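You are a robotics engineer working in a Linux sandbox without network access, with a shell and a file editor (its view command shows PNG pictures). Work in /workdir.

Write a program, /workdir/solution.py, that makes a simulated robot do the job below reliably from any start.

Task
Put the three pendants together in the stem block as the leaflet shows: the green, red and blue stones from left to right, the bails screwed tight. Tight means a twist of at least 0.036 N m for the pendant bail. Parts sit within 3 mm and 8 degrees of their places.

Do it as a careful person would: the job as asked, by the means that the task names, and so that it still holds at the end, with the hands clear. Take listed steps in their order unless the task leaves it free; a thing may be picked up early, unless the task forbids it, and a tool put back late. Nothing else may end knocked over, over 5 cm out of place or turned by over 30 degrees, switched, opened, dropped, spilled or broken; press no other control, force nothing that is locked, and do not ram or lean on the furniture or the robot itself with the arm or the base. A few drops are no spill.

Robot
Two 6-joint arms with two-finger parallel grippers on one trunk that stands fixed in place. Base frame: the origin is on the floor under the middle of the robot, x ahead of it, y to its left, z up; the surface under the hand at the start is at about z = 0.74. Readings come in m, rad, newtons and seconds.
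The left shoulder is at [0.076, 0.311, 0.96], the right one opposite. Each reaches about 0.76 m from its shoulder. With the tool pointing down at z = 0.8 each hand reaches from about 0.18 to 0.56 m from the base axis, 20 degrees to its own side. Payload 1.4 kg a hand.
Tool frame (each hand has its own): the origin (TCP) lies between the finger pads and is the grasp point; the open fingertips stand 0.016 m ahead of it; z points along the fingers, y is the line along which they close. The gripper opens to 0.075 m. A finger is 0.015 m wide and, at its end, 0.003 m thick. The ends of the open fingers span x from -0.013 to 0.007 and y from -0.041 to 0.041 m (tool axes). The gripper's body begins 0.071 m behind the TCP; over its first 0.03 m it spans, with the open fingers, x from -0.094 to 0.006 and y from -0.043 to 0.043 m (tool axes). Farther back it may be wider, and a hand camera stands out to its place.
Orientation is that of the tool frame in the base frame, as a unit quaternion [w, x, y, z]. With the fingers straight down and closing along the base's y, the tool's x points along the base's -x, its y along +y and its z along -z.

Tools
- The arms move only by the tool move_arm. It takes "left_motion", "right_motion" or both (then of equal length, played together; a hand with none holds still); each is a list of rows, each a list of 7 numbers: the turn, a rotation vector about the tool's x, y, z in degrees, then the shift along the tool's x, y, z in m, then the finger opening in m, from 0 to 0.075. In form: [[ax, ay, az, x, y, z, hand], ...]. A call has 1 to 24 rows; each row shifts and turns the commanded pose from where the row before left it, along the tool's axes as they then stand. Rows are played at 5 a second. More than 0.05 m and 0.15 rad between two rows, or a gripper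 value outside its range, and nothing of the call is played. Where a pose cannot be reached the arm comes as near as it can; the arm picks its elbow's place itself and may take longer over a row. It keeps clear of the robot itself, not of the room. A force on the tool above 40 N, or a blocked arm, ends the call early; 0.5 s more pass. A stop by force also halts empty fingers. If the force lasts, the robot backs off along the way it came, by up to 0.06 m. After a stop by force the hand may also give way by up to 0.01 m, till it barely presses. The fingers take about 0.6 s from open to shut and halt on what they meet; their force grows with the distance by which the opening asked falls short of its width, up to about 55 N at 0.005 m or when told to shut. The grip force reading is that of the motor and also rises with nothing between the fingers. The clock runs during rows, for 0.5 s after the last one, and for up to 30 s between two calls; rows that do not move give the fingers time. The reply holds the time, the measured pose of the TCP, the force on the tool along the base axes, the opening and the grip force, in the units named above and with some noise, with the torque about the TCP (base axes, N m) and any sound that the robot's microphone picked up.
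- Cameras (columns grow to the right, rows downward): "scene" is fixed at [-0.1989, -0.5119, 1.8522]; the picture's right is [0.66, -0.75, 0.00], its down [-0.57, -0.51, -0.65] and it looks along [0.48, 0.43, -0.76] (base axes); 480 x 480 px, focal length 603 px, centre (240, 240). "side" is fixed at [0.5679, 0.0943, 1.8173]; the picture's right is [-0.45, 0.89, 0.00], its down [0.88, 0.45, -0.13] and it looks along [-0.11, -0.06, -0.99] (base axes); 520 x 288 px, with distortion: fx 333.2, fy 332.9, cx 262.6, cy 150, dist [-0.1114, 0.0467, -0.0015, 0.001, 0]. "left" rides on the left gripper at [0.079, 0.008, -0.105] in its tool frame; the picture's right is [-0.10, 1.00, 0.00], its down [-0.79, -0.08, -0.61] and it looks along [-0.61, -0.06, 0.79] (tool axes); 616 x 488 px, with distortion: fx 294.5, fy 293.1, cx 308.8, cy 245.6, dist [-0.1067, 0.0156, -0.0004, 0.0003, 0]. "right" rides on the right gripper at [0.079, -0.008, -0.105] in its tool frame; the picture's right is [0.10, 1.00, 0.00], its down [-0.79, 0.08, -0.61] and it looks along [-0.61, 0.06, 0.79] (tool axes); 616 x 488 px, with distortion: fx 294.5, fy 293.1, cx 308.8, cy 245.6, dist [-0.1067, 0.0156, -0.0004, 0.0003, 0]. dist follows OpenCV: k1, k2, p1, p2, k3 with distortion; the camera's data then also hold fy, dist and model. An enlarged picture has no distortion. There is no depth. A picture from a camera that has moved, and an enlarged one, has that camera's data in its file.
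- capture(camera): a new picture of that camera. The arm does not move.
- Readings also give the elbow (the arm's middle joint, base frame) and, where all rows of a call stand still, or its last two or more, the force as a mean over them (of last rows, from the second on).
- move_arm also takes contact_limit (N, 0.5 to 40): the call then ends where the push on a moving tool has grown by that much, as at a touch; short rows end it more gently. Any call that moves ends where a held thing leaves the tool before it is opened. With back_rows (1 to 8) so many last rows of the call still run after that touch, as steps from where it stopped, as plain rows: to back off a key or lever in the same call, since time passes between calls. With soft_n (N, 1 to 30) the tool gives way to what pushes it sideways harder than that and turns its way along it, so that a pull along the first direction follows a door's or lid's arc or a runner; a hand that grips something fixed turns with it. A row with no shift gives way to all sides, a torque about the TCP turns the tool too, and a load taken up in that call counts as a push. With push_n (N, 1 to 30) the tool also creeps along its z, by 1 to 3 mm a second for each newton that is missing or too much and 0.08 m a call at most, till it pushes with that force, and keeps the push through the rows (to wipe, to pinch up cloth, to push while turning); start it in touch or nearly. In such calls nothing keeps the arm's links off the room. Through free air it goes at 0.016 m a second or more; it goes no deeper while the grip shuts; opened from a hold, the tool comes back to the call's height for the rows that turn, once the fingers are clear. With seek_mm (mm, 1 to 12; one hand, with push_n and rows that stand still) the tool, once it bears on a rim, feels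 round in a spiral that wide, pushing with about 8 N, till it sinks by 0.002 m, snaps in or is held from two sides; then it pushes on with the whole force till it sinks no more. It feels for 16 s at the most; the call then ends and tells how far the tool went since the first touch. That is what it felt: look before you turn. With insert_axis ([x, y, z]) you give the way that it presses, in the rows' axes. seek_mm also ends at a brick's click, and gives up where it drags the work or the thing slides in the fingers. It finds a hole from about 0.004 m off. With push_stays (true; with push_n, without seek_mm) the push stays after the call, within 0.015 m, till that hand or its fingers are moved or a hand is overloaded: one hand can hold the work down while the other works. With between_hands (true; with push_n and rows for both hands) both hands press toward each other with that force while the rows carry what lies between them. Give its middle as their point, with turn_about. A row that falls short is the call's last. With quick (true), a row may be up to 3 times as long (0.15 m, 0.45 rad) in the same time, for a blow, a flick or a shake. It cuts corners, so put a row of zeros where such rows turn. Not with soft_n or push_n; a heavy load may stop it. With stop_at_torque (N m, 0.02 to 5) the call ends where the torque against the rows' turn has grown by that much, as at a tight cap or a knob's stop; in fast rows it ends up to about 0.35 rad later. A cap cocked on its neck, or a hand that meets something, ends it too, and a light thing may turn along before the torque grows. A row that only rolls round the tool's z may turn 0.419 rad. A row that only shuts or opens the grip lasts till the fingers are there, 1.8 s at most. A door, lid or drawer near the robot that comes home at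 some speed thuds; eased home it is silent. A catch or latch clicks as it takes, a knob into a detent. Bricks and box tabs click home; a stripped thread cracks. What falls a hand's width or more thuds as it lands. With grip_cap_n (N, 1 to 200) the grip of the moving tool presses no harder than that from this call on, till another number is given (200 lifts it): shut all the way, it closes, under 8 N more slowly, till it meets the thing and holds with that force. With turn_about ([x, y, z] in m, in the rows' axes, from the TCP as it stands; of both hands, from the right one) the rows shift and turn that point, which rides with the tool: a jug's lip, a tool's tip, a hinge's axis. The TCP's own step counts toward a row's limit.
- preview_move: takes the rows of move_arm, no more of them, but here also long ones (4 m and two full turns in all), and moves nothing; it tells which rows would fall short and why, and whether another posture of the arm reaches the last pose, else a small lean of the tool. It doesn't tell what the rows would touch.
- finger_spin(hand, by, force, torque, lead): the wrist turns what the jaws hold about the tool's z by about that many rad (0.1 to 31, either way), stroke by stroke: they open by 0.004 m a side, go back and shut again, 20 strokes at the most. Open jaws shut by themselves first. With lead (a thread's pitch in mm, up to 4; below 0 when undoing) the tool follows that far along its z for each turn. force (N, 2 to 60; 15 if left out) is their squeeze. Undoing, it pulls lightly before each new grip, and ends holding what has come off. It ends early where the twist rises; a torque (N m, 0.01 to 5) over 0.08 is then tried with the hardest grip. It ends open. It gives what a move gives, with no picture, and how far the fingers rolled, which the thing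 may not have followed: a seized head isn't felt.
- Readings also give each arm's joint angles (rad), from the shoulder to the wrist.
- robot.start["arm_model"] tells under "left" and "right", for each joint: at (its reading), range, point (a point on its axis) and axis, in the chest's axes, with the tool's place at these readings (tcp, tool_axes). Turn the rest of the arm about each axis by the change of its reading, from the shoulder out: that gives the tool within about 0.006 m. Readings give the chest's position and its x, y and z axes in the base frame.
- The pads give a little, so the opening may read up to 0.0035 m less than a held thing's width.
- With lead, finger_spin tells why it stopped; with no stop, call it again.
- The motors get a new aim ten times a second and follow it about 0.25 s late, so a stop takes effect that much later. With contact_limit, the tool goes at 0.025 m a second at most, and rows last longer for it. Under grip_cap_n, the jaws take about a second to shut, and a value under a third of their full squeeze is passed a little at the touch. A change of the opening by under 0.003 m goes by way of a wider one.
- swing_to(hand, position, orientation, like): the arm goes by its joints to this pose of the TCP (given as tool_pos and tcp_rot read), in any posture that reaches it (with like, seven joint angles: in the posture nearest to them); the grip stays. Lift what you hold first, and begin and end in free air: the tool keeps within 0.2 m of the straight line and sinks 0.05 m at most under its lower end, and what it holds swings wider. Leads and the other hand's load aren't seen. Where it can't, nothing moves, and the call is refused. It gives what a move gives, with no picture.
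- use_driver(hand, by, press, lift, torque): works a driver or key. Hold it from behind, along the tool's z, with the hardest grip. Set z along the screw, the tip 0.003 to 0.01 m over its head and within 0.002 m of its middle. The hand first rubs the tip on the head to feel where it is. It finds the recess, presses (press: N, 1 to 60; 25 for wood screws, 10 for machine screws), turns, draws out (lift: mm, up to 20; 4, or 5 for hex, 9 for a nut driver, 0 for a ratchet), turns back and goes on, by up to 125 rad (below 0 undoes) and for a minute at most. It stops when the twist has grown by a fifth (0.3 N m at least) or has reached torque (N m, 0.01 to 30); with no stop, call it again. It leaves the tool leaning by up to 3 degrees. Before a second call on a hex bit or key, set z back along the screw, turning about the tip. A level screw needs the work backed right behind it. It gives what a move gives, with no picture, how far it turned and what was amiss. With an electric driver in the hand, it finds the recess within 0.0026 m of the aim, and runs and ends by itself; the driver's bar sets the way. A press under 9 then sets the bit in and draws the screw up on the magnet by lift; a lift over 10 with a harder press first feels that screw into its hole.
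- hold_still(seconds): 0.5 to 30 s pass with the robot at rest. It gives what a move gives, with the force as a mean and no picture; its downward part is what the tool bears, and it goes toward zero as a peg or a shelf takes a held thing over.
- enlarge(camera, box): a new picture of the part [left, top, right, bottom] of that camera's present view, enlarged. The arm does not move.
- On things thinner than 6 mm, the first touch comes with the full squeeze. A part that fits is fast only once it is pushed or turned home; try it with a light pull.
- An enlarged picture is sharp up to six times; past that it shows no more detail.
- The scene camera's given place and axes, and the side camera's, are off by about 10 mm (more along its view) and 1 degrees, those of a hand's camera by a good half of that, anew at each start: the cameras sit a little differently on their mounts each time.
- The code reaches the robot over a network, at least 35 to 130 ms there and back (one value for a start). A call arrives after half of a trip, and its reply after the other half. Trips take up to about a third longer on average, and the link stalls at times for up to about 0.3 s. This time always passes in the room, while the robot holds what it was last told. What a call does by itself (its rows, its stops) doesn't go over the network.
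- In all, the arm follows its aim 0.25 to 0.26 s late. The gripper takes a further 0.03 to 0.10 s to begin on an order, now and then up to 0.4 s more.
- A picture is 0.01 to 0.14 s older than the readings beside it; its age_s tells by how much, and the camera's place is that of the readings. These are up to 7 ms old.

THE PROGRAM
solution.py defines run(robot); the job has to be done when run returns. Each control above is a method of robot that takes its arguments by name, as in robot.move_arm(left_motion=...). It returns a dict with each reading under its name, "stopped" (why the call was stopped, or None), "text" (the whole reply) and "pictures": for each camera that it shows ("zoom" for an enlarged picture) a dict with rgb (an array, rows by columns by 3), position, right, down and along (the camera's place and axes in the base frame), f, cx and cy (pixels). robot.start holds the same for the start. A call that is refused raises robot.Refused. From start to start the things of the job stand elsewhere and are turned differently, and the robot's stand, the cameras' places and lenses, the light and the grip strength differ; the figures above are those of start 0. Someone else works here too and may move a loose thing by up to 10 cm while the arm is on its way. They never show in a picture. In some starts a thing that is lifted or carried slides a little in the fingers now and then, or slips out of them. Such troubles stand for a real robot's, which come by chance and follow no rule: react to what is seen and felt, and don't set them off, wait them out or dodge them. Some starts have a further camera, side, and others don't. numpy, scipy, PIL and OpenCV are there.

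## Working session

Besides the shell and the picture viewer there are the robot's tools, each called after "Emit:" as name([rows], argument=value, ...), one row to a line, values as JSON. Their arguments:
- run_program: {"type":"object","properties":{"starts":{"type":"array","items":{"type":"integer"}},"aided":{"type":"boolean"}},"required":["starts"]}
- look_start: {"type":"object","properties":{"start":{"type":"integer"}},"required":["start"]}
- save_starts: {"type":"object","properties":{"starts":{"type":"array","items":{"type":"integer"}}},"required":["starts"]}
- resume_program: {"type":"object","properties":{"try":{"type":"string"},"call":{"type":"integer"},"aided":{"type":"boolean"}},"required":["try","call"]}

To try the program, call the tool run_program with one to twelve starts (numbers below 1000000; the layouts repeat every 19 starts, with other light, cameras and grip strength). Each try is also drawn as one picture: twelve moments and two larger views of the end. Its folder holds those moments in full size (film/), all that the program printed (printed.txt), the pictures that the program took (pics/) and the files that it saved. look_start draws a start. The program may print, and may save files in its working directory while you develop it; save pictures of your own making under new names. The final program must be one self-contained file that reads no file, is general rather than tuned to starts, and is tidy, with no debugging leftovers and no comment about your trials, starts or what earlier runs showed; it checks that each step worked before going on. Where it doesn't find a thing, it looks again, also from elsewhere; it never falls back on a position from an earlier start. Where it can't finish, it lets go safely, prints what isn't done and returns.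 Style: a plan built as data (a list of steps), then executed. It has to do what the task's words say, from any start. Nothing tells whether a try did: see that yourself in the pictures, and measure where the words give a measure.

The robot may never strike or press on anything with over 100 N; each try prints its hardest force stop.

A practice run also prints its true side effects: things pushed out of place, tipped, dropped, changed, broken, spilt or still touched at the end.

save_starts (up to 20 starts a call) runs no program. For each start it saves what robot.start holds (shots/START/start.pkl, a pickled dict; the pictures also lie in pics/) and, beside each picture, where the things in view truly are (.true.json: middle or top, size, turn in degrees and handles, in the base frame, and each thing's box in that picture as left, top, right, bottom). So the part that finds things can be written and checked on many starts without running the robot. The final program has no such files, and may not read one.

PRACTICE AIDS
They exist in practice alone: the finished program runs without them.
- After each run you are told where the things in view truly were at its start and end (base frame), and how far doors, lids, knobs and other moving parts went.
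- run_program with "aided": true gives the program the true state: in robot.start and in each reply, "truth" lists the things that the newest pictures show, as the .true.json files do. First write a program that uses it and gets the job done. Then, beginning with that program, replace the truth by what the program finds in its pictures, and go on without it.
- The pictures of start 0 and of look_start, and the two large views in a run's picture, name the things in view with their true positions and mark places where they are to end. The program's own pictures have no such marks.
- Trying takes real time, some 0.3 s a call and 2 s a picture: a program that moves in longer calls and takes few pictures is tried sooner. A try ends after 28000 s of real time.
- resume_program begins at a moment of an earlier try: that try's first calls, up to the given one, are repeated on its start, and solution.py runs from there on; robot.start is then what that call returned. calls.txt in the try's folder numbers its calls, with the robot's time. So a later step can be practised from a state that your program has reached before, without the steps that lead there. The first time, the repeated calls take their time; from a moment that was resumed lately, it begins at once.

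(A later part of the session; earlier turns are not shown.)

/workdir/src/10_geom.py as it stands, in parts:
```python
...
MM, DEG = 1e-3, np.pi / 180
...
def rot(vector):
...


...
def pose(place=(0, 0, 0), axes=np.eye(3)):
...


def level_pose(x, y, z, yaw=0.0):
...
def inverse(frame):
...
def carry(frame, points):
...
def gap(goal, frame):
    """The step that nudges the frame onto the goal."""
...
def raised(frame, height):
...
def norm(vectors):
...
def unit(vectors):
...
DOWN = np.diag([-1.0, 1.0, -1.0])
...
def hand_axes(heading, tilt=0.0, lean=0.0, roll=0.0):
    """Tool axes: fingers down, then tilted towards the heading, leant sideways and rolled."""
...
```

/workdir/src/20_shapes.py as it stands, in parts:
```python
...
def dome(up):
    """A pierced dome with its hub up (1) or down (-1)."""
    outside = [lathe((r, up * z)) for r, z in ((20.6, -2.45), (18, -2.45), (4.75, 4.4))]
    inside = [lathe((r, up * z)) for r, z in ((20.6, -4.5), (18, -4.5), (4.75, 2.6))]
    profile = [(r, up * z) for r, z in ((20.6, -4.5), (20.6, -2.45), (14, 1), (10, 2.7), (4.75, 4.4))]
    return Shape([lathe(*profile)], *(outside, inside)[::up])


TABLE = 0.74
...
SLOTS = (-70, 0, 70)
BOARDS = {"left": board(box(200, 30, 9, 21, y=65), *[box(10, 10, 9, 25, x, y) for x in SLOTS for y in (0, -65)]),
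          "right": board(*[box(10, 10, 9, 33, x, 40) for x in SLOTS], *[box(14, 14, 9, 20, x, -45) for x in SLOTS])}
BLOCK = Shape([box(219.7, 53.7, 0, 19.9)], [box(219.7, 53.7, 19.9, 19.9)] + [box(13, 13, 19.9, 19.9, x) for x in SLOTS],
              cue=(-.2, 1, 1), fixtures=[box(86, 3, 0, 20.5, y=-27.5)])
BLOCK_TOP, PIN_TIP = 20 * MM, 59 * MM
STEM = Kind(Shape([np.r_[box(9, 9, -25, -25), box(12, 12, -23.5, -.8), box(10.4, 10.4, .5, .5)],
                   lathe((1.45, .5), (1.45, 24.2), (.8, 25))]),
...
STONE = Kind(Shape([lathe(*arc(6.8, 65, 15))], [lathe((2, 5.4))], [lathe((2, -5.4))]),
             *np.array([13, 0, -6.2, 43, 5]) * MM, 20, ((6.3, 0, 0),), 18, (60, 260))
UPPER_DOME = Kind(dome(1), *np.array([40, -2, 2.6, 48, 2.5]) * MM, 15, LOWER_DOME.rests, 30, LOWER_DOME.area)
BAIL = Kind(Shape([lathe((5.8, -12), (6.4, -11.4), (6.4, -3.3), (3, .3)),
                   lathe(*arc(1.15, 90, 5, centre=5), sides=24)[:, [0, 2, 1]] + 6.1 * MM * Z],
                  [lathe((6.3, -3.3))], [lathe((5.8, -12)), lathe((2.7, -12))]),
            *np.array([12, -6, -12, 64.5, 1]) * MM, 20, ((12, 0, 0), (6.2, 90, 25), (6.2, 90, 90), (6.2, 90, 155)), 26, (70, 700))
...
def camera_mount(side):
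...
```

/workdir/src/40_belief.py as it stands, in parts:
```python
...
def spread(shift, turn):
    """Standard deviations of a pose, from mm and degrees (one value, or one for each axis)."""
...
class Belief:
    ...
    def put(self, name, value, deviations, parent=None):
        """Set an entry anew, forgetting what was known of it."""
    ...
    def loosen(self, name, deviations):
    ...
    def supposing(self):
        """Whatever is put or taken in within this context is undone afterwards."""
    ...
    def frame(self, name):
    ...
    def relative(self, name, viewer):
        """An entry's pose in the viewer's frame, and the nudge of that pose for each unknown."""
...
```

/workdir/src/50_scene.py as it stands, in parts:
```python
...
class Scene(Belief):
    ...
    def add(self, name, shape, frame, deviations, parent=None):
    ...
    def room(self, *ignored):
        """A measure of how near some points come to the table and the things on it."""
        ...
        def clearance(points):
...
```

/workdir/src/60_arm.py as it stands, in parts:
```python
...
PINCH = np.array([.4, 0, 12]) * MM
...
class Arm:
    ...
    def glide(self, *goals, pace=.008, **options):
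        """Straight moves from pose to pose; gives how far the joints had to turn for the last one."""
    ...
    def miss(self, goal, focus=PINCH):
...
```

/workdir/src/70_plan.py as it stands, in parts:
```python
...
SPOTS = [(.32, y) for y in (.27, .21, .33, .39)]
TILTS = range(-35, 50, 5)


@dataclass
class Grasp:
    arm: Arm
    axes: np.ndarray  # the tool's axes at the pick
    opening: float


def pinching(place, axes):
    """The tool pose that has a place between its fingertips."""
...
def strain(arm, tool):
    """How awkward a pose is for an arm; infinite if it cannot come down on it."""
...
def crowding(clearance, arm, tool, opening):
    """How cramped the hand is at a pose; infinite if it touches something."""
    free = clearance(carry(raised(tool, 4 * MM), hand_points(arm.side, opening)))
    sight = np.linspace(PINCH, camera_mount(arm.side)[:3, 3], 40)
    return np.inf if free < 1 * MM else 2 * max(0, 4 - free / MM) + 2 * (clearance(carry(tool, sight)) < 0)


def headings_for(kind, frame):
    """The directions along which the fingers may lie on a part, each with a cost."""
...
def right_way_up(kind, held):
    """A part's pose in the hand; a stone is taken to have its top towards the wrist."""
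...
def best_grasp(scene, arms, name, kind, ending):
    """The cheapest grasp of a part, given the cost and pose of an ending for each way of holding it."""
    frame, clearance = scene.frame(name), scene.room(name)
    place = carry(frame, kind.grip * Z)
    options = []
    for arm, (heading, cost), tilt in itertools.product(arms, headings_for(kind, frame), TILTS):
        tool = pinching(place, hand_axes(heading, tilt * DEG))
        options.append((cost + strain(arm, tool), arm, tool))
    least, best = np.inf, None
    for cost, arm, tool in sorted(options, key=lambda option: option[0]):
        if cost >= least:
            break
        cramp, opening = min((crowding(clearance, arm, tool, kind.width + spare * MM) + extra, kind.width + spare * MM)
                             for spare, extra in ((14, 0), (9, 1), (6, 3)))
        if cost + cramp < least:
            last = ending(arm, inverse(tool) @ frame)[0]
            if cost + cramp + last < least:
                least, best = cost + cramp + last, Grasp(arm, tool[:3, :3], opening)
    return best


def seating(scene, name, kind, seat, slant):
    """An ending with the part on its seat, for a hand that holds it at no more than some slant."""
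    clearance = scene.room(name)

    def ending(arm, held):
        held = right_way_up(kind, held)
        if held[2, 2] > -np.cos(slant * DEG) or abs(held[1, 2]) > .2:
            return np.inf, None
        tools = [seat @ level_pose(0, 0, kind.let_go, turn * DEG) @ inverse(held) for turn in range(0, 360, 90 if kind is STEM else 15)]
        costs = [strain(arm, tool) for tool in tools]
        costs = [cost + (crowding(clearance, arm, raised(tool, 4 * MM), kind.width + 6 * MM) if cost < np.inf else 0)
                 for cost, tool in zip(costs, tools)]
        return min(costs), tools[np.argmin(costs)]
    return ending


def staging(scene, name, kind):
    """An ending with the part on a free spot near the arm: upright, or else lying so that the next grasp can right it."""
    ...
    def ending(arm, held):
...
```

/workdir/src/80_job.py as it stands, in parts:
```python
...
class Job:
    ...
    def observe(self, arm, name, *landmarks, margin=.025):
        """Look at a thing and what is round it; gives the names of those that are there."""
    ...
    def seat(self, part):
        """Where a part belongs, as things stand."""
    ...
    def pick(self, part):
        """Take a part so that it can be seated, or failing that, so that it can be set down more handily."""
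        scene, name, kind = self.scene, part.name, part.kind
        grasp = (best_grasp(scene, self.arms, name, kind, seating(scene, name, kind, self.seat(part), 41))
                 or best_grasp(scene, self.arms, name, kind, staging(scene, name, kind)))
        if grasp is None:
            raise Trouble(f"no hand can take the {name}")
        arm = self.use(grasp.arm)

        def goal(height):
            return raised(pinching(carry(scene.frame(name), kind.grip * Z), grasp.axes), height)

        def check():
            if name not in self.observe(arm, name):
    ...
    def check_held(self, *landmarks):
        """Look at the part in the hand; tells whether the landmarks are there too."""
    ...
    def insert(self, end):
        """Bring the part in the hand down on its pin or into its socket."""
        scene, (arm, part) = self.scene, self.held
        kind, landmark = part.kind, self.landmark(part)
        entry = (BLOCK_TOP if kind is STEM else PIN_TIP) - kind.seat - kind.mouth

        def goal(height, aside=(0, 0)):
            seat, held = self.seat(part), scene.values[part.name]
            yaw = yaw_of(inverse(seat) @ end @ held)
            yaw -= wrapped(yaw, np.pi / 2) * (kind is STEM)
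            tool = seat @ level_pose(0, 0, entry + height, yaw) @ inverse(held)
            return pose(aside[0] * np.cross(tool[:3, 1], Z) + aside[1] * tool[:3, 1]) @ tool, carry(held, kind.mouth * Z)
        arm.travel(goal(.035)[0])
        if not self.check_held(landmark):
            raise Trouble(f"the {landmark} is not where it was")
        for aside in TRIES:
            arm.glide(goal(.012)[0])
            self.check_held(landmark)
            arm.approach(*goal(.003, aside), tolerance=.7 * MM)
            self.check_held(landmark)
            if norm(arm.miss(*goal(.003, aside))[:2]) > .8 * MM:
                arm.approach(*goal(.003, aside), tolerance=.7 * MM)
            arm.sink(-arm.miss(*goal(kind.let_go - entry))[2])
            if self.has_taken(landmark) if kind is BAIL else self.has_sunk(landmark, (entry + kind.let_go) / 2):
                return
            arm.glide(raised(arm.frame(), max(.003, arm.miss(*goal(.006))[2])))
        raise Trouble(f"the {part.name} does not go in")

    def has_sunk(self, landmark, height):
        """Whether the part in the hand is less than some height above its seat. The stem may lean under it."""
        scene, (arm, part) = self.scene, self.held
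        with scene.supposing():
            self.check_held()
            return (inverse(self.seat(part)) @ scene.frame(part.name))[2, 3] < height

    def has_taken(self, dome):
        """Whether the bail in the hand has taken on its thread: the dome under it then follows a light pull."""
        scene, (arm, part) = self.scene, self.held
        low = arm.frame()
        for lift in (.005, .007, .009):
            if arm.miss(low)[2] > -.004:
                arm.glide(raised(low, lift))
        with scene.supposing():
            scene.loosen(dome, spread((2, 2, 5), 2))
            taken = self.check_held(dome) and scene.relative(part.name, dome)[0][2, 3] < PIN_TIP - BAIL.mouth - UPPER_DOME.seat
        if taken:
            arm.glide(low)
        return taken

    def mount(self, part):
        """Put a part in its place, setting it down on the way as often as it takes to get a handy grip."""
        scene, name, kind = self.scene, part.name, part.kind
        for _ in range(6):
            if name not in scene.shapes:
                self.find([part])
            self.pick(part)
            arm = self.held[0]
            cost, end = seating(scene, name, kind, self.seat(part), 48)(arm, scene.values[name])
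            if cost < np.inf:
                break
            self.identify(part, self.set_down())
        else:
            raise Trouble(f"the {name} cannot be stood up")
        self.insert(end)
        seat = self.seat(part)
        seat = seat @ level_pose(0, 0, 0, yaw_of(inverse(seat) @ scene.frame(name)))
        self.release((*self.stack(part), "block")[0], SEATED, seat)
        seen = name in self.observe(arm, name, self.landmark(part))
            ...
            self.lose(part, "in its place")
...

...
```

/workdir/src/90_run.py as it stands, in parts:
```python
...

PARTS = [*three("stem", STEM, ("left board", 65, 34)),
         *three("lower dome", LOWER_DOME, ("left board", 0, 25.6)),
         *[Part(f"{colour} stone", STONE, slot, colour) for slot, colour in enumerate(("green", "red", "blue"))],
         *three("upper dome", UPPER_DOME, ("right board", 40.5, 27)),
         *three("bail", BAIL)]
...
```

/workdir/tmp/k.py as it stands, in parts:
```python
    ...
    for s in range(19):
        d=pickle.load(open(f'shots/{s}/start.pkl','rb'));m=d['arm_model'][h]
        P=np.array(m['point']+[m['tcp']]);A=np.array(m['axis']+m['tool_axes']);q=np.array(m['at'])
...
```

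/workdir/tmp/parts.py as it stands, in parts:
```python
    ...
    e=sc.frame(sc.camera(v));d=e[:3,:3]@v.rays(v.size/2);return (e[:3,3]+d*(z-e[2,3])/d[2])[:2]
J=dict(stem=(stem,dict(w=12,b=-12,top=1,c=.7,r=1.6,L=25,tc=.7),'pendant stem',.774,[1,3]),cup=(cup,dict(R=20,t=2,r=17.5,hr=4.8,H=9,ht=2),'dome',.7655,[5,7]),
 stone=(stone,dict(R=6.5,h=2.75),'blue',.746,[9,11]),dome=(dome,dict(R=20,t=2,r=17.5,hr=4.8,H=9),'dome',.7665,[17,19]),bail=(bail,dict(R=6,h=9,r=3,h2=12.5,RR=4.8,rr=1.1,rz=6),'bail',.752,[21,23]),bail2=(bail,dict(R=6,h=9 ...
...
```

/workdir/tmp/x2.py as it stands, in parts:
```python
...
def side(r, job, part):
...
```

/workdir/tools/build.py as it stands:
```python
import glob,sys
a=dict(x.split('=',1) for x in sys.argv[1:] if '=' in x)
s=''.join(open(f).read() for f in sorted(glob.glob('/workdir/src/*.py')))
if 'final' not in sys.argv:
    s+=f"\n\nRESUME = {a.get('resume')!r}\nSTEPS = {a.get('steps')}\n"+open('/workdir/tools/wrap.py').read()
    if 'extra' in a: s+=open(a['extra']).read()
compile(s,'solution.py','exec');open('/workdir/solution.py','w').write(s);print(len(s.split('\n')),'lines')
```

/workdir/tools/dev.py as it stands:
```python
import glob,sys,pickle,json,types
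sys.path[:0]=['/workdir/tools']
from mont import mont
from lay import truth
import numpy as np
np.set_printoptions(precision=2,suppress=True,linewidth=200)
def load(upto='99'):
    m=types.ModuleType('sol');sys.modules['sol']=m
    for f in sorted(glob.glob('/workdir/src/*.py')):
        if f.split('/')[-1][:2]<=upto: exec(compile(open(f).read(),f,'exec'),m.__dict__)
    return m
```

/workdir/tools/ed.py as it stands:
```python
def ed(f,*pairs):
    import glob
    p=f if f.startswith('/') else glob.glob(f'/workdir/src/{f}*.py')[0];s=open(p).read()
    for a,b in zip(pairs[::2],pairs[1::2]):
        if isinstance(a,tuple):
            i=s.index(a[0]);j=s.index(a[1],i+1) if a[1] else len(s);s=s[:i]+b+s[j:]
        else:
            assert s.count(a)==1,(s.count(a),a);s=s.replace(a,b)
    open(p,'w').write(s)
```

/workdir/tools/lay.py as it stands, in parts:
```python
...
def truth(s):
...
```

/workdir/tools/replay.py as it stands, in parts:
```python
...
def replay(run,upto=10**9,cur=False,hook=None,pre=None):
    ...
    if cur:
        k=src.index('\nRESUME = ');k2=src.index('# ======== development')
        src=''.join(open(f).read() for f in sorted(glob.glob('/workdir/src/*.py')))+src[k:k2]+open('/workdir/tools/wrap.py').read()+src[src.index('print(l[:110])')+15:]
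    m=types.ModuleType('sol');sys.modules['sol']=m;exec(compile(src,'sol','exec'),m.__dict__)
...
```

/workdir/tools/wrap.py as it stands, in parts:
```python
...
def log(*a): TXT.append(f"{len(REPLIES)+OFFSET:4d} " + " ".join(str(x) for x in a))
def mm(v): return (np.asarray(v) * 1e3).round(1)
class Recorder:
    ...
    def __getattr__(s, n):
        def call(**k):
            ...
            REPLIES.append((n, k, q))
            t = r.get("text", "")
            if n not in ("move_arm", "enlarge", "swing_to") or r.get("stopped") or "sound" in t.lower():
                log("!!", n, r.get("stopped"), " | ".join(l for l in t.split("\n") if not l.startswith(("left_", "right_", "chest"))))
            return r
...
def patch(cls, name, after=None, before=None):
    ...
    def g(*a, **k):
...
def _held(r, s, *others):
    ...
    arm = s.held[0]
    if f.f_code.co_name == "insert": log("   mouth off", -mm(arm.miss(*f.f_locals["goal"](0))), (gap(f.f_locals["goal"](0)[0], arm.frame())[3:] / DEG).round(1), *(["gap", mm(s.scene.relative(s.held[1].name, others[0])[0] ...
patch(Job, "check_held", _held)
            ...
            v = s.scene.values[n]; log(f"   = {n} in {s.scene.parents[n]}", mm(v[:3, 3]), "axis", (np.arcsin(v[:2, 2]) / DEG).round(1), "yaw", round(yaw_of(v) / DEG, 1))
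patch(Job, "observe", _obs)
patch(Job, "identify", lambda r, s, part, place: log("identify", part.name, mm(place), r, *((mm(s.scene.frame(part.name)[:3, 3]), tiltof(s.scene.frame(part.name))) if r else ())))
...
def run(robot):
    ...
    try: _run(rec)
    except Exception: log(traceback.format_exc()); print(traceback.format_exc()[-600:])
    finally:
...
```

```bash
cd /workdir && python - <<'EOF'
import sys;sys.path.insert(0,'tools')
from ed import ed
ed('80',('    def has_sunk(','    def has_taken'),'''    def has_sunk(self, height):
        """Whether the part in the hand is less than some height above its seat."""
        self.check_held()
        part = self.held[1]
        return (inverse(self.seat(part)) @ self.scene.frame(part.name))[2, 3] < height

''','self.has_sunk(landmark, (entry','self.has_sunk((entry',
'''            taken = self.check_held(dome) and scene.relative(part.name, dome)[0][2, 3] < PIN_TIP - BAIL.mouth - UPPER_DOME.seat
''','''            taken = dome in self.observe(arm, part.name, dome)
            taken &= scene.relative(part.name, dome)[0][2, 3] < PIN_TIP - BAIL.mouth - UPPER_DOME.seat
''')
ed('/workdir/tools/wrap.py',', *(["gap", mm(s.scene.relative(s.held[1].name, others[0])[0][:3, 3])] if s.held[1].kind is BAIL and others else []))',')',
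'patch(Job, "observe", _obs)','''    if sys._getframe(2).f_code.co_name == "has_taken": log("   PULL gap", mm(s.scene.relative(*names)[0][:3, 3]), r)
patch(Job, "observe", _obs)''')
EOF
cat > tmp/feas.py <<'EOF'
import sys,time;sys.path.insert(0,'/workdir/tools')
from dev import *
m=load();globals().update({k:v for k,v in vars(m).items() if k not in('load','truth')})
for s in map(int,sys.argv[1:]):
    T=truth(s);rb=types.SimpleNamespace(start=pickle.load(open(f'shots/{s}/start.pkl','rb')))
    job=Job(rb);sc=job.scene
    st=np.array([t['centre'] for t in T if t['name']=='pendant stem']);yl=[t['yaw'] for t in T if t['name']=='pendant stem'][0]*DEG
    ud=[t for t in T if t['name']=='pierced dome' and t['tilt']<90];yr=ud[0]['yaw']*DEG
    if len(st)<3 or len(ud)<3: print(s,'incomplete',len(st),len(ud))
    sc.add('left board',BOARDS['left'],level_pose(*st.mean(0)[:2],TABLE,yl)@level_pose(0,-.065,0),np.zeros(6))
    sc.add('right board',BOARDS['right'],level_pose(*np.mean([t['centre'] for t in ud],0)[:2],TABLE,yr)@level_pose(0,-.0405,0),np.zeros(6))
    sc.add('block',BLOCK,level_pose(.32,.02,TABLE,-85*DEG),np.zeros(6))
    bails=[t for t in T if 'bail' in t['name']]
    def fr(t): return pose(t['centre'],rot(t['yaw']*DEG*Z)@rot(t['tilt']*DEG*Y))
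    P=[]
    for p in PARTS:
        if p.home: sc.add(p.name,p.kind.shape,level_pose(SLOTS[p.slot]*MM,p.home[1]*MM,p.home[2]*MM),np.zeros(6),p.home[0])
        else:
            c=[t for t in T if p.label in t['name']] if p.kind is STONE else bails[p.slot:]
            if not c: continue
            sc.add(p.name,p.kind.shape,fr(c[0]),np.zeros(6))
        P.append(p)
    out=[];t0=time.time()
    for p in P:
        o=''
        for k in range(5):
            se=seating(sc,p.name,p.kind,job.seat(p),41);g=best_grasp(sc,job.arms,p.name,p.kind,se);en=se
            if not g: en=staging(sc,p.name,p.kind);g=best_grasp(sc,job.arms,p.name,p.kind,en)
            if not g: o+='NONE';break
            tool=pinching(carry(sc.frame(p.name),p.kind.grip*Z),g.axes);held=inverse(tool)@sc.frame(p.name);c,end=en(g.arm,held)
            o+=f"{g.arm.side[0]}{np.arcsin(-g.axes[2,0])/DEG:.0f}/{strain(g.arm,tool)+crowding(sc.room(p.name),g.arm,tool,g.opening):.0f}+{c:.0f}"
            if en is se: break
            F=end@held;F=right_way_up(p.kind,pose(axes=DOWN)@F);F=pose(axes=DOWN)@F;tl=np.arccos(F[2,2])/DEG;o+=f"({tl:.0f})>"
            sc.put(p.name,level_pose(*F[:2,3],TABLE+p.kind.rests[0][0]*MM) if tl<p.kind.steady else F,np.zeros(6))
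        out.append(o);sc.put(p.name,job.seat(p),np.zeros(6));job.mounted.append(p)
    print(s,f'{time.time()-t0:.0f}s',' '.join(out))
EOF
(python tmp/feas.py 0 1 2 3 4 5 6 7 8 > tmp/a.txt 2>&1 & python tmp/feas.py 9 10 11 12 13 14 15 16 17 18 > tmp/b.txt 2>&1; wait); cat tmp/a.txt tmp/b.txt
```

```text
0 12s l15/0+1 l20/1+1 l20/1+1 l25/1+1 l25/1+1 l25/1+1 l-25/1+1 l25/1+1 NONE r25/3+1 r25/3+1 r25/3+1 r5/0+0 r-35/3+8(9)>r-0/0+0 r-0/0+0
1 12s l20/1+1 l20/1+1 l20/1+1 l25/1+1 l25/1+1 l25/1+1 l30/7+1 l25/1+1 l25/2+1 r25/3+1 r25/3+1 r25/3+1 r5/0+0 r-0/0+0 r-0/0+0
2 12s l20/1+1 l20/1+1 l20/1+1 l25/1+1 l25/1+1 l25/1+1 l30/1+1 r25/1+1 l25/1+1 r25/3+1 r25/3+1 r25/3+1 r-0/0+51(89)>r-35/2+8(9)>r5/0+0 r-0/0+0 r-0/0+0
3 10s l25/1+1 l20/1+1 l20/1+1 l25/1+1 l25/1+1 l25/1+1 l25/1+1 l25/1+1 l40/5+2 r25/3+1 r25/3+1 r25/3+1 r5/0+0 r-0/0+0 r-0/0+0
4 12s l20/1+1 l15/0+1 l15/0+1 l25/1+1 l25/1+1 l25/1+1 l25/1+1 l40/2+2 l25/1+1 r25/3+1 r25/3+1 r25/3+1 r-35/6+8(9)>r5/0+0 r-0/0+0 r-0/0+0
5 10s l20/1+1 l20/1+1 l20/1+1 l25/1+1 l25/1+1 l25/1+1 l-25/1+1 l5/3+2 l25/2+1 r25/3+1 r25/3+1 r25/3+1 r10/0+0 r-25/1+14(19)>r-0/0+0 r-0/0+0
6 15s l20/1+1 l20/1+1 l20/1+1 l25/1+1 l25/1+1 l25/1+1 l-30/2+10(8)>l-25/1+1 r25/1+1 l25/1+1 r25/3+1 r25/3+1 r25/3+1 r40/5+2 r-0/0+0 r15/0+0
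7 8s l20/1+1 l20/1+1 l20/1+1 l25/1+1 l25/1+1 l25/1+1 l25/1+1 r25/1+1 l25/1+1 r25/3+1 r25/3+1 r25/3+1 r5/0+0 r-0/0+0 r-0/0+0
8 14s l20/1+1 l20/1+1 l20/1+1 l25/1+1 l25/1+1 l25/1+1 l45/4+14(15)>l-25/1+1 l25/1+1 l25/1+1 r25/3+1 r25/3+1 r25/3+1 r-0/0+52(89)>r-35/2+8(9)>r5/0+0 r15/3+0 r-0/0+0
9 10s l20/1+1 l20/1+1 l20/1+1 l25/1+1 l25/1+1 l25/1+1 l30/2+1 r25/1+1 l25/1+1 r25/3+1 r25/3+1 r25/3+1 r5/0+0 r-0/0+0 r10/0+0
10 17s l20/1+1 l20/1+1 l25/1+1 l25/1+1 l25/1+1 l25/1+1 r45/4+14(15)>r25/1+1 l25/1+1 l25/1+1 r25/3+1 r25/3+1 r25/3+1 r45/3+7(9)>r5/0+0 r-0/0+0 r-20/1+17(24)>r-0/0+0
11 13s l20/1+1 l15/1+1 l15/0+1 l25/1+1 l25/1+1 l25/1+1 l25/1+1 l25/1+1 l25/1+1 r25/3+1 r25/3+1 r25/3+1 r5/0+0 r-0/0+0 r-0/0+0
12 10s l25/1+1 l20/1+1 l15/1+1 l25/1+1 l25/1+1 l25/1+1 l25/1+1 l25/1+1 l25/1+1 r25/3+1 r25/3+1 r25/3+1 r5/0+0 r-0/0+0 r-0/0+0
13 10s l25/1+1 l20/1+1 l20/1+1 l25/1+1 l25/1+1 l25/1+1 l-25/1+1 l35/2+2 r25/3+1 r25/3+1 r25/3+1 l15/0+0 r5/0+0 r5/0+0
14 13s l15/1+1 l15/1+1 l20/1+1 l25/1+1 l25/1+1 l25/1+1 l25/1+1 l25/1+1 l25/1+1 r25/3+1 r25/3+1 r25/3+1 r5/0+0 r5/0+0 r-0/0+0
15 11s l20/1+1 l25/1+1 l25/2+1 l25/1+1 l25/1+1 l25/1+1 l25/1+1 l25/1+1 l25/1+1 r25/3+1 r25/3+1 r25/3+1 r10/0+0 r-0/0+0 r-0/0+0
16 12s l20/1+1 l15/1+1 l20/1+1 l25/1+1 l25/1+1 l25/1+1 l-25/1+1 r25/1+1 l35/2+2 r25/3+1 r25/3+1 r25/3+1 r5/0+0 r-0/0+0 r-0/0+0
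17 14s l15/1+1 l15/0+1 l15/1+1 l25/1+1 l25/1+1 l25/1+1 l-25/1+1 r25/1+1 l25/1+1 r25/3+1 r25/3+1 r25/3+1 r5/0+0 r-0/0+0 r10/0+0
18 11s l20/1+1 l20/1+1 l25/1+1 l25/1+1 l25/1+1 l25/1+1 r45/4+3(0)>r25/1+1 l25/1+1 l35/2+2 r25/3+1 r25/3+1 r25/3+1 r5/0+0 r-0/0+0 r-0/0+0
```

```bash
cd /workdir && python tools/lay.py 0 && python - <<'EOF'
import sys;sys.path.insert(0,'/workdir/tools')
from dev import *
m=load('20')
T=truth(0)
st=np.array([t['centre'] for t in T if t['name']=='pendant stem']);yl=[t['yaw'] for t in T if t['name']=='pendant stem'][0]*m.DEG
B=m.level_pose(*st.mean(0)[:2],.74,yl)@m.level_pose(0,-.065,0)
for t in T:
    if 'bead' in t['name']: print(t['name'],1e3*m.carry(m.inverse(B),t['centre']))
EOF
ls runs | grep "start0$\|start19$"
```

```text
== 0 16 [0.2582, 0.469, 0.9623] [0.3128, -0.1121, 0.9641] [-0.0, 0.0, 0.96] [-0.1989 -0.5119  1.8522]
   stem block 0.436 0.025 0.750 y36 t0 {(0.22, 0.055, 0.02)}
   pendant stem 0.584 0.328 0.774 y-82 t0 | 0.594 0.259 0.774 y-82 t0 | 0.603 0.189 0.774 y-82 t0 {(0.012, 0.012, 0.05)}
   pierced dome 0.519 0.319 0.765 y-82 t180 | 0.577 -0.156 0.767 y-92 t0 | 0.529 0.250 0.765 y-82 t180 | 0.575 -0.226 0.767 y-92 t0 | 0.539 0.180 0.765 y-82 t180 | 0.572 -0.296 0.767 y-92 t0 
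   stone g0.450 0.300 0.755 y54 t2 | r0.436 0.220 0.755 y158 t0 | b0.577 0.213 0.755 y0 t0 {(0.013, 0.013, 0.013)}
   bail 0.473 -0.242 0.761 y63 t0 | 0.409 -0.268 0.746 y90 t89 | 0.472 -0.389 0.752 y55 t0 {(0.012, 0.012, 0.024)}
green stone bead [-60.93 -71.52  15.  ]
red stone bead [ 16.35 -96.51  15.  ]
blue stone bead [42.9  42.14 15.  ]
002_start0
012_start0
```

```bash
cd /workdir && python - <<'EOF'
import sys;sys.path.insert(0,'tools')
from ed import ed
ed('70','sight = np.linspace(PINCH, camera_mount(arm.side)[:3, 3], 40)','sight = np.linspace(PINCH, camera_mount(arm.side)[:3, 3], 40)[6:]',
'''        return min(costs), tools[np.argmin(costs)]
    return ending


def staging''','''        oblique = 1 - (held[:3, 2] @ unit(camera_mount(arm.side)[:3, 3] - PINCH)) ** 2
        return min(costs) + 10 * oblique, tools[np.argmin(costs)]
    return ending


def staging''')
ed('80',('        low = arm.frame()\n','        if taken:'),'''        low = arm.frame()
        aside = low[:3, 1] * np.copysign(2 * MM, low[:3, 1] @ gap(scene.frame(part.name), self.seat(part))[:3])
        for lift in (.005, .007, .009):
            if arm.miss(low)[2] > -.004:
                arm.glide(pose(aside + lift * Z) @ low)
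        with scene.supposing():
            scene.loosen(dome, spread((3, 3, 5), 2))
            taken = dome in self.observe(arm, part.name, dome)
            taken &= norm((scene.relative(dome, part.name)[0][:3, 3] + BAIL_OVER_DOME * Z) * (1, 1, .6)) < 2.4 * MM
''')
ed('20','BLOCK_TOP, PIN_TIP = 20 * MM, 59 * MM','BLOCK_TOP, PIN_TIP = 20 * MM, 59 * MM\nBAIL_OVER_DOME = 20 * MM  # from middle to middle, where the thread takes')
ed('/workdir/tools/wrap.py','s.scene.relative(*names)','s.scene.relative(*names[::-1])')
EOF
sed -e 's/^            if not g: o+=.NONE.;break/            if not g:\n                a=job.arms[0];pl=sc.frame(p.name)[:3,3]\n                for h in (-15,0,8,15,30):\n                    print(h,[(t,round(strain(a,pinching(pl,hand_axes(h*DEG,t*DEG))),1),round(1e3*sc.room(p.name)(carry(raised(pinching(pl,hand_axes(h*DEG,t*DEG)),.004),hand_points("left",.022))),1)) for t in range(0,50,10)])\n                o+="NONE";break/' tmp/feas.py > tmp/feas2.py; python tmp/feas2.py 0 | sed 's/np.float64//g'
```

```text
-15 [(0, inf, (-2.6)), (10, (1.7), (-2.5)), (20, (0.6), (-3.5)), (30, (1.4), (-1.8)), (40, (2.4), (-0.0))]
0 [(0, inf, (-2.0)), (10, (1.7), (-1.0)), (20, (0.6), (-1.2)), (30, (1.4), (-1.8)), (40, (2.5), (-0.0))]
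8 [(0, inf, (-0.5)), (10, (1.8), (-1.0)), (20, (0.7), (0.2)), (30, (1.5), (-0.5)), (40, (2.6), (-0.0))]
15 [(0, inf, (-1.8)), (10, (1.8), (-1.0)), (20, (0.7), (-1.1)), (30, (1.6), (-1.7)), (40, (2.7), (-0.0))]
30 [(0, inf, (-2.6)), (10, (2.0), (-2.4)), (20, (0.9), (-3.3)), (30, (1.8), (-1.8)), (40, (3.1), (-0.0))]
0 19s l-15/3+2 l-15/3+2 l-15/4+2 l-10/1+2 l-10/1+2 l-10/1+2 l-20/1+1 l-15/0+1 NONE r-15/2+2 r-10/2+2 r-15/2+1 r-15/1+2 r-35/3+8(9)>r-10/0+2 r-10/0+2
```

```bash
cd /workdir && python - <<'EOF'
import sys;sys.path.insert(0,'tools')
from ed import ed
ed('70',"    axes: np.ndarray  # the tool's axes at the pick\n","    tool: np.ndarray  # the tool's pose, from the place that it pinches\n",
'return np.inf if free < 1 * MM else 2 * max(0, 4 - free / MM) + 2 * (clearance(carry(tool, sight)) < 0)',
'return np.inf if free < -1 * MM else max(0, 4.5 - free / MM) ** 2 + 2 * (clearance(carry(tool, sight)) < 0)',
('    for arm, (heading, cost), tilt in','def seating'),'''    for arm, (heading, cost), tilt in itertools.product(arms, headings_for(kind, frame), TILTS):
        tool = pinching(place, hand_axes(heading, tilt * DEG))
        cost += strain(arm, tool)
        options += [(cost + 2 * abs(shift), arm, tool @ pose(shift * MM * X)) for shift in (0, 2.5, -2)]
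    least, best = np.inf, None
    for cost, arm, tool in sorted(options, key=lambda option: option[0]):
        if cost >= least:
            break
        cost += ending(arm, inverse(tool) @ frame)
        for spare, extra in ((14, 0), (9, 1), (6, 3)):
            opening = kind.width + spare * MM
            if cost + extra < least and (total := cost + extra + crowding(clearance, arm, tool, opening)) < least:
                least, best = total, Grasp(arm, pose(-place) @ tool, opening)
    return best


''','given the cost and pose of an ending for each way of holding it','given the cost of ending up with each way of holding it')
ed('80',('        grasp = (best_grasp(','        if grasp is None'),'''        seated, staged = seating(scene, name, kind, self.seat(part), 41), staging(scene, name, kind)
        grasp = best_grasp(scene, self.arms, name, kind, lambda *hold: min(seated(*hold)[0], DETOUR + staged(*hold)[0]))
''','raised(pinching(carry(scene.frame(name), kind.grip * Z), grasp.axes), height)','pose(carry(scene.frame(name), kind.grip * Z) + height * Z) @ grasp.tool',
'            if cost < np.inf:\n                break','            if cost < 2 * DETOUR:\n                break')
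ed('70','TILTS = range(-35, 50, 5)\n','TILTS = range(-35, 50, 5)\nDETOUR = 15  # the cost of setting a part down on its way\n')
ed('/workdir/tmp/feas.py',("            se=seating(","            if not g: o+='NONE'"),'''            se=seating(sc,p.name,p.kind,job.seat(p),41);sg=staging(sc,p.name,p.kind);g=best_grasp(sc,job.arms,p.name,p.kind,lambda *h:min(se(*h)[0],DETOUR+sg(*h)[0]))
''',"tool=pinching(carry(sc.frame(p.name),p.kind.grip*Z),g.axes);held=inverse(tool)@sc.frame(p.name);","tool=pose(carry(sc.frame(p.name),p.kind.grip*Z))@g.tool;held=inverse(tool)@sc.frame(p.name);en=se if se(g.arm,held)[0]<30 else sg;","g.axes[2,0]","g.tool[2,0]")
EOF
(python tmp/feas.py 0 1 2 3 4 5 6 > tmp/a.txt 2>&1 & python tmp/feas.py 8 10 13 16 18 > tmp/b.txt 2>&1; wait); cat tmp/a.txt tmp/b.txt
```

```text
0 25s l-15/3+2 l-15/3+2 l-15/4+2 l-10/1+2 l-10/1+2 l-10/1+2 l-20/1+1 l-15/0+1 l40/13+12 r-15/2+2 r-10/2+2 r-15/2+1 r-15/1+2 r-35/3+8(9)>r-10/0+2 r-10/0+2
1 27s l15/1+6 l15/1+6 l20/1+7 l-15/1+1 l-15/1+1 l-10/1+2 l30/7+9 l-10/0+2 l10/3+5 r-10/1+3 r-10/1+2 r-15/1+1 r-5/0+3 r-10/0+2 r-15/1+1
2 24s l15/1+6 l15/1+6 l20/1+7 l-15/1+1 l-15/1+1 l-10/1+2 l-35/6+2 l-15/1+1 l-0/0+3 r-15/2+2 r-10/2+2 r-15/2+1 r-0/0+51(89)>r-35/2+8(9)>r-15/0+2 r-10/0+2 r-15/0+1
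3 29s l-30/5+2 l-25/5+1 l15/1+6 l-15/2+1 l-15/1+1 l-5/1+3 l-15/2+1 l-10/0+2 l-10/5+2 r-20/4+2 r-15/2+2 r-15/2+1 r-15/1+2 r-10/0+2 r-15/0+1
4 22s l-20/3+1 l-15/2+2 l-15/2+2 l-15/1+1 l-15/1+1 l-10/1+2 l-15/1+1 l35/3+11 l-15/3+2 r-15/2+2 r-10/2+2 r-15/2+1 r-35/8+8(9)>r-15/0+2 r-10/0+2 r-15/0+1
5 24s l20/1+8 l15/1+6 l15/1+6 l-15/1+1 l-15/1+1 l-10/1+2 l-15/0+1 l-10/4+2 l-5/1+3 r-20/4+2 r-10/2+2 r-15/2+1 r-15/2+2 r-25/1+14(19)>r-10/0+2 r-15/1+1
6 31s l15/2+6 l20/1+7 l20/1+7 l-10/1+2 l-15/1+1 l-10/1+2 l-30/2+10(8)>l-15/0+1 l-15/1+1 l-15/0+2 r-15/2+2 r-10/2+2 r-15/2+1 r-10/7+3 r-0/0+3 r-15/2+1
8 29s l15/1+6 l15/1+6 l20/1+7 l-15/1+1 l-15/1+1 l-10/1+2 l45/4+14(15)>l-15/0+1 l-15/0+1 l-15/1+2 r-15/2+2 r-10/2+2 r-15/2+1 r-0/0+52(89)>r-35/2+8(9)>r-15/0+2 r-5/4+2 r-15/0+1
10 27s l15/1+6 l20/1+7 l20/2+7 l-15/1+1 l-15/1+1 l-10/1+2 r45/4+14(15)>r-15/0+2 l-15/0+1 r-15/1+1 r-15/2+2 r-10/1+2 r-15/2+1 r45/3+7(9)>r-15/0+2 r-10/0+2 r-20/1+17(24)>r-15/0+1
13 19s l25/1+9 l20/1+7 l20/1+7 l-15/2+1 l-15/1+1 l-10/1+2 l-15/0+1 l30/2+9 r-20/3+2 r-10/2+2 r-15/2+1 l-15/2+1 r-10/1+2 r-15/1+1
16 22s l15/2+6 l15/1+6 l15/1+6 l-10/1+2 l-15/1+1 l-10/1+2 l-15/0+1 l-15/0+1 l35/2+11 r-15/2+2 r-15/2+2 r-15/2+1 r-15/0+2 r-0/0+3 r-15/1+1
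18 22s l20/1+8 l20/1+7 l20/1+7 l-10/1+2 l-15/1+1 l-10/1+2 r45/4+3(0)>r-15/0+2 l-15/1+1 l35/3+11 r-15/2+2 r-10/1+2 r-15/2+1 r-15/0+2 r-10/0+2 r-15/0+1
```

```bash
cd /workdir && python - <<'EOF'
import sys;sys.path.insert(0,'tools')
from ed import ed
ed('/workdir/tools/wrap.py','            t = r.get("text", "")\n','            t = r.get("text", "")\n            if r.get("t", 0) > CAP: log("TROUBLE time cap"); raise SystemExit\n',
'    except Exception: log(traceback','    except SystemExit: pass\n    except Exception: log(traceback')
ed('/workdir/tools/build.py',"STEPS = {a.get('steps')}\\n","STEPS = {a.get('steps')}\\nCAP = {a.get('cap',3200)}\\n")
EOF
python -m pyflakes solution.py 2>/dev/null | head; python tools/build.py steps='[0,1,2,3,6,9,12,15,18,21]' cap=1200
```

```text
1672 lines
```

Emit:
run_program(starts=[101,102,116])

```text
start 101: the program ran to its end; ended at 876 s after 535 calls; force stops 0; side effects: none; picture: runs/022_start101/film.png
truly, at the start (base frame, m): stem block middle [0.556, -0.009, 0.75], turned 119.0 degrees; pendant stem middle [0.602, 0.335, 0.774], turned -89.0 degrees; pierced dome middle [0.537, 0.334, 0.765], turned -89.0 degrees; green stone bead middle [0.395, 0.341, 0.746], turned 152.0 degrees; pierced dome middle [0.57, -0.18, 0.767], turned -90.0 degrees; pendant stem middle [0.603, 0.265, 0.774], turned -89.0 degrees; pierced dome middle [0.538, 0.264, 0.765], turned -89.0 degrees; red stone bead middle [0.451, 0.009, 0.746], turned 162.0 degrees; pierced dome middle [0.57, -0.25, 0.767], turned -90.0 degrees; pendant stem middle [0.605, 0.195, 0.774], turned -89.0 degrees; pierced dome middle [0.54, 0.194, 0.765], turned -89.0 degrees; blue stone bead middle [0.452, 0.366, 0.755], turned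 62.0 degrees; pierced dome middle [0.57, -0.32, 0.767], turned -90.0 degrees; pendant bail middle [0.422, -0.175, 0.752], turned 63.0 degrees; pendant bail middle [0.416, -0.278, 0.752], turned -34.0 degrees; pendant bail middle [0.567, -0.385, 0.752], turned 96.0 degrees
truly, at the end (base frame, m): stem block middle [0.327, 0.032, 0.75], turned -91.0 degrees; pendant stem middle [0.329, 0.102, 0.774], turned -91.0 degrees; pierced dome middle [0.322, 0.271, 0.744], turned -20.0 degrees; green stone bead middle [0.395, 0.341, 0.746], turned 152.0 degrees; pierced dome middle [0.57, -0.18, 0.767], turned -90.0 degrees; pendant stem middle [0.603, 0.265, 0.774], turned -89.0 degrees; pierced dome middle [0.538, 0.264, 0.765], turned -89.0 degrees; red stone bead middle [0.451, 0.009, 0.746], turned 162.0 degrees; pierced dome middle [0.57, -0.25, 0.767], turned -90.0 degrees; pendant stem middle [0.605, 0.195, 0.774], turned -89.0 degrees; pierced dome middle [0.54, 0.194, 0.765], turned -89.0 degrees; blue stone bead middle [0.452, 0.366, 0.755], turned 62.0 degrees; pierced dome middle [0.57, -0.32, 0.767], turned -90.0 degrees; pendant bail middle [0.422, -0.175, 0.752], turned 63.0 degrees; pendant bail middle [0.416, -0.278, 0.752], turned -34.0 degrees; pendant bail middle [0.567, -0.385, 0.752], turned 96.0 degrees
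Stopped, since the left stem is not where it was. Not done: fit the left lower dome; fit the green stone; fit the left upper dome; fit the left bail; tighten the left bail; take the hands away
 293 TROUBLE the left stem is not where it was
 368 TROUBLE the left stem is not where it was
 449 TROUBLE the left stem is not where it was
 523 TROUBLE the left stem is not where it was

start 102: the program ran to its end; ended at 1132 s after 680 calls; force stops 1, the hardest at 40 N; side effects: none; picture: runs/022_start102/film.png
truly, at the start (base frame, m): stem block middle [0.434, 0.024, 0.75], turned 23.0 degrees; pendant stem middle [0.612, 0.356, 0.774], turned -95.0 degrees; pierced dome middle [0.548, 0.361, 0.765], turned -95.0 degrees; green stone bead middle [0.473, -0.056, 0.746], turned 101.0 degrees; pierced dome middle [0.58, -0.179, 0.767], turned -87.0 degrees; pendant stem middle [0.607, 0.286, 0.774], turned -95.0 degrees; pierced dome middle [0.542, 0.292, 0.765], turned -95.0 degrees; red stone bead middle [0.543, -0.032, 0.746], turned 162.0 degrees; pierced dome middle [0.583, -0.249, 0.767], turned -87.0 degrees; pendant stem middle [0.601, 0.217, 0.774], turned -95.0 degrees; pierced dome middle [0.536, 0.222, 0.765], turned -95.0 degrees; blue stone bead middle [0.606, 0.126, 0.746], turned 110.0 degrees; pierced dome middle [0.586, -0.319, 0.767], turned -87.0 degrees; pendant bail middle [0.394, -0.219, 0.752], turned 116.0 degrees; pendant bail middle [0.516, -0.253, 0.761], turned -129.0 degrees; pendant bail middle [0.474, -0.287, 0.761], turned -52.0 degrees
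truly, at the end (base frame, m): stem block middle [0.337, 0.008, 0.75], turned -81.0 degrees; pendant stem middle [0.326, 0.077, 0.774], turned -174.0 degrees; pierced dome middle [0.326, 0.077, 0.779], turned 136.0 degrees; green stone bead middle [0.326, 0.077, 0.783], turned -99.0 degrees; pierced dome middle [0.327, 0.078, 0.788], turned 121.0 degrees; pendant stem middle [0.607, 0.286, 0.774], turned -95.0 degrees; pierced dome middle [0.542, 0.292, 0.765], turned -95.0 degrees; red stone bead middle [0.543, -0.032, 0.746], turned 162.0 degrees; pierced dome middle [0.583, -0.249, 0.767], turned -87.0 degrees; pendant stem middle [0.601, 0.217, 0.774], turned -95.0 degrees; pierced dome middle [0.536, 0.222, 0.765], turned -95.0 degrees; blue stone bead middle [0.606, 0.126, 0.746], turned 110.0 degrees; pierced dome middle [0.586, -0.319, 0.767], turned -87.0 degrees; pendant bail middle [0.394, -0.219, 0.752], turned 116.0 degrees; pendant bail middle [0.326, 0.077, 0.805], turned -161.0 degrees; pendant bail middle [0.474, -0.286, 0.761], turned -52.0 degrees
 228 TROUBLE the left arm stopped: stopped in row 1 (left hand): the force on the tool passed its limit at 40

start 116: the program ran to its end; ended at 820 s after 502 calls; force stops 0; side effects: none; picture: runs/022_start116/film.png
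truly, at the start (base frame, m): stem block middle [0.493, 0.011, 0.75], turned -84.0 degrees; pendant stem middle [0.595, 0.34, 0.774], turned -90.0 degrees; pierced dome middle [0.53, 0.34, 0.765], turned -90.0 degrees; green stone bead middle [0.619, 0.135, 0.746], turned 34.0 degrees; pierced dome middle [0.563, -0.178, 0.767], turned -88.0 degrees; pendant stem middle [0.595, 0.27, 0.774], turned -90.0 degrees; pierced dome middle [0.53, 0.27, 0.765], turned -90.0 degrees; red stone bead middle [0.429, 0.094, 0.746], turned 46.0 degrees; pierced dome middle [0.565, -0.248, 0.767], turned -88.0 degrees; pendant stem middle [0.595, 0.2, 0.774], turned -90.0 degrees; pierced dome middle [0.53, 0.2, 0.765], turned -90.0 degrees; blue stone bead middle [0.416, 0.228, 0.746], turned -115.0 degrees; pierced dome middle [0.567, -0.318, 0.767], turned -88.0 degrees; pendant bail middle [0.444, -0.119, 0.746], turned 0.0 degrees; pendant bail middle [0.373, -0.208, 0.752], turned 165.0 degrees; pendant bail middle [0.377, -0.28, 0.752], turned 37.0 degrees
truly, at the end (base frame, m): stem block middle [0.348, -0.024, 0.75], turned -92.0 degrees; pendant stem middle [0.351, 0.046, 0.774], turned -93.0 degrees; pierced dome middle [0.331, 0.269, 0.744], turned -25.0 degrees; green stone bead middle [0.619, 0.135, 0.746], turned 34.0 degrees; pierced dome middle [0.563, -0.178, 0.767], turned -88.0 degrees; pendant stem middle [0.595, 0.27, 0.774], turned -90.0 degrees; pierced dome middle [0.53, 0.27, 0.765], turned -90.0 degrees; red stone bead middle [0.429, 0.094, 0.746], turned 46.0 degrees; pierced dome middle [0.565, -0.248, 0.767], turned -88.0 degrees; pendant stem middle [0.595, 0.2, 0.774], turned -90.0 degrees; pierced dome middle [0.53, 0.2, 0.765], turned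 -90.0 degrees; blue stone bead middle [0.416, 0.228, 0.746], turned -115.0 degrees; pierced dome middle [0.567, -0.318, 0.767], turned -88.0 degrees; pendant bail middle [0.444, -0.119, 0.746], turned 0.0 degrees; pendant bail middle [0.373, -0.208, 0.752], turned 165.0 degrees; pendant bail middle [0.377, -0.28, 0.752], turned 37.0 degrees
Stopped, since the left stem is not where it was. Not done: fit the left lower dome; fit the green stone; fit the left upper dome; fit the left bail; tighten the left bail; take the hands away
 265 TROUBLE the left stem is not where it was
 341 TROUBLE the left stem is not where it was
 414 TROUBLE the left stem is not where it was
 490 TROUBLE the left stem is not where it was
```

```bash
cd /workdir; grep -E "STEP|TROUBLE|RECOVER|SETDOWN|identify|mouth|PULL|END|!!" runs/022_start102/log.txt | sed -E 's/ +/ /g; s/\[ /\[/g' | cut -c1-150
```

```text
 0 STEP 0 look round t 0
 73 STEP 1 find the parts t 63.0
 77 identify green stone [463.3 -56.8 750. ] True [466.6 -59.4 746.6] 0.3
 81 identify red stone [533.3 -33.7 750. ] True [536.9 -36.3 746.5] 0.2
 88 identify blue stone [598.2 121.6 750. ] True [602.1 121.4 746.5] 0.1
 95 identify left bail [511.8 -271.5 750. ] True [508.5 -256.3 761.2] 0.0
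 99 identify middle bail [385.5 -223.7 750. ] True [387.1 -221.9 752.1] 0.4
 103 identify right bail [470.9 -301.1 750. ] True [465.2 -290.5 761. ] 0.3
 103 STEP 2 bring the block near t 147.0
 222 STEP 3 fit the left stem t 306.6
 228 !! move_arm stopped in row 1 (left hand): the force on the tool passed its limit at 40 N (the readings are from after the stop); the commanded po
 228 TROUBLE the left arm stopped: stopped in row 1 (left hand): the force on the tool passed its limit at 40 N (the readings are from after the stop)
 228 RECOVER
 275 STEP 3 fit the left stem t 411.8
 293 mouth off [-1.1 0.7 34.5] [-0.1 -0.1 -0.1]
 295 mouth off [-0.9 0.6 10.6] [-0.2 -0.2 -0.1]
 301 mouth off [-0.8 -0.4 2.6] [-0.2 -1. 0.2]
 306 mouth off [-0.3 -0.9 -10.8] [0.1 -0.9 0.4]
 310 STEP 6 fit the left lower dome t 471.6
 334 mouth off [-1.1 -2.4 35.2] [0.1 0.2 0. ]
 336 mouth off [-1.1 -2. 13.6] [0.4 0.3 0.1]
 339 mouth off [0.2 -0.4 3.5] [0.5 0.8 0.3]
 345 mouth off [-0.4 0.1 -22.7] [0.2 0.5 0.2]
 349 STEP 9 fit the green stone t 534.8
 370 mouth off [4.1 -1.9 28.6] [0.2 -0.4 0.6]
 372 mouth off [4.3 -0.5 13.3] [-0.5 -0.2 0.5]
 378 mouth off [-0.1 -0.8 0.7] [-0.4 0.3 0.8]
 382 mouth off [1. 1.1 -13.1] [-0.7 0.5 0.8]
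 386 STEP 12 fit the left upper dome t 604.5
 417 mouth off [4. -0.3 29.5] [0.3 -0.2 0.4]
 419 mouth off [2.1 -1. 10.6] [0. -0. 0.2]
 425 mouth off [-0.3 -0.2 0.6] [-0.1 -0.2 1.1]
 428 mouth off [0.7 0.7 -1.6] [-0.5 0.1 1. ]
 431 mouth off [2. 1.2 12.2] [-0.3 0.3 0.3]
 437 mouth off [0.9 0.9 5.4] [-0.1 0.7 0.5]
 446 mouth off [1.3 1.6 -2.8] [-0.4 1.1 0.4]
 449 mouth off [1.9 3.2 16.9] [-0.2 0.6 0. ]
 455 mouth off [0.4 1.8 7.9] [-0.8 0.5 -0.7]
 464 mouth off [1.5 0.4 -5.8] [-0.8 0.5 -0.9]
 468 STEP 15 fit the left bail t 739.0
 483 mouth off [2.8 -0.7 32.2] [0.2 -0.1 0.3]
 485 mouth off [1.2 -2.4 6.6] [0.6 -0.4 0.3]
 490 mouth off [0.7 -0.5 3.5] [0.8 -0.6 0.7]
 498 PULL gap [0.8 -1.9 -30.7] {'left bail', 'block', 'left upper dome'}
 501 mouth off [-1.9 -2.7 -0.3] [0.8 -0.7 0.1]
 507 mouth off [1.1 0.5 6.5] [0.5 0.1 0. ]
 516 PULL gap [-4.8 2. -29.7] {'left bail', 'block', 'left upper dome'}
 519 mouth off [-4.1 -2.1 2.9] [0.9 -1.2 0. ]
 525 mouth off [2.2 1.7 7.2] [0.3 0.1 -0.5]
 533 PULL gap [1. -0.4 -20.8] {'left bail', 'block', 'left upper dome'}
 538 STEP 18 tighten the left bail t 858.2
 676 STEP 21 take the hands away t 1122.7
 680 END cpu 86
```

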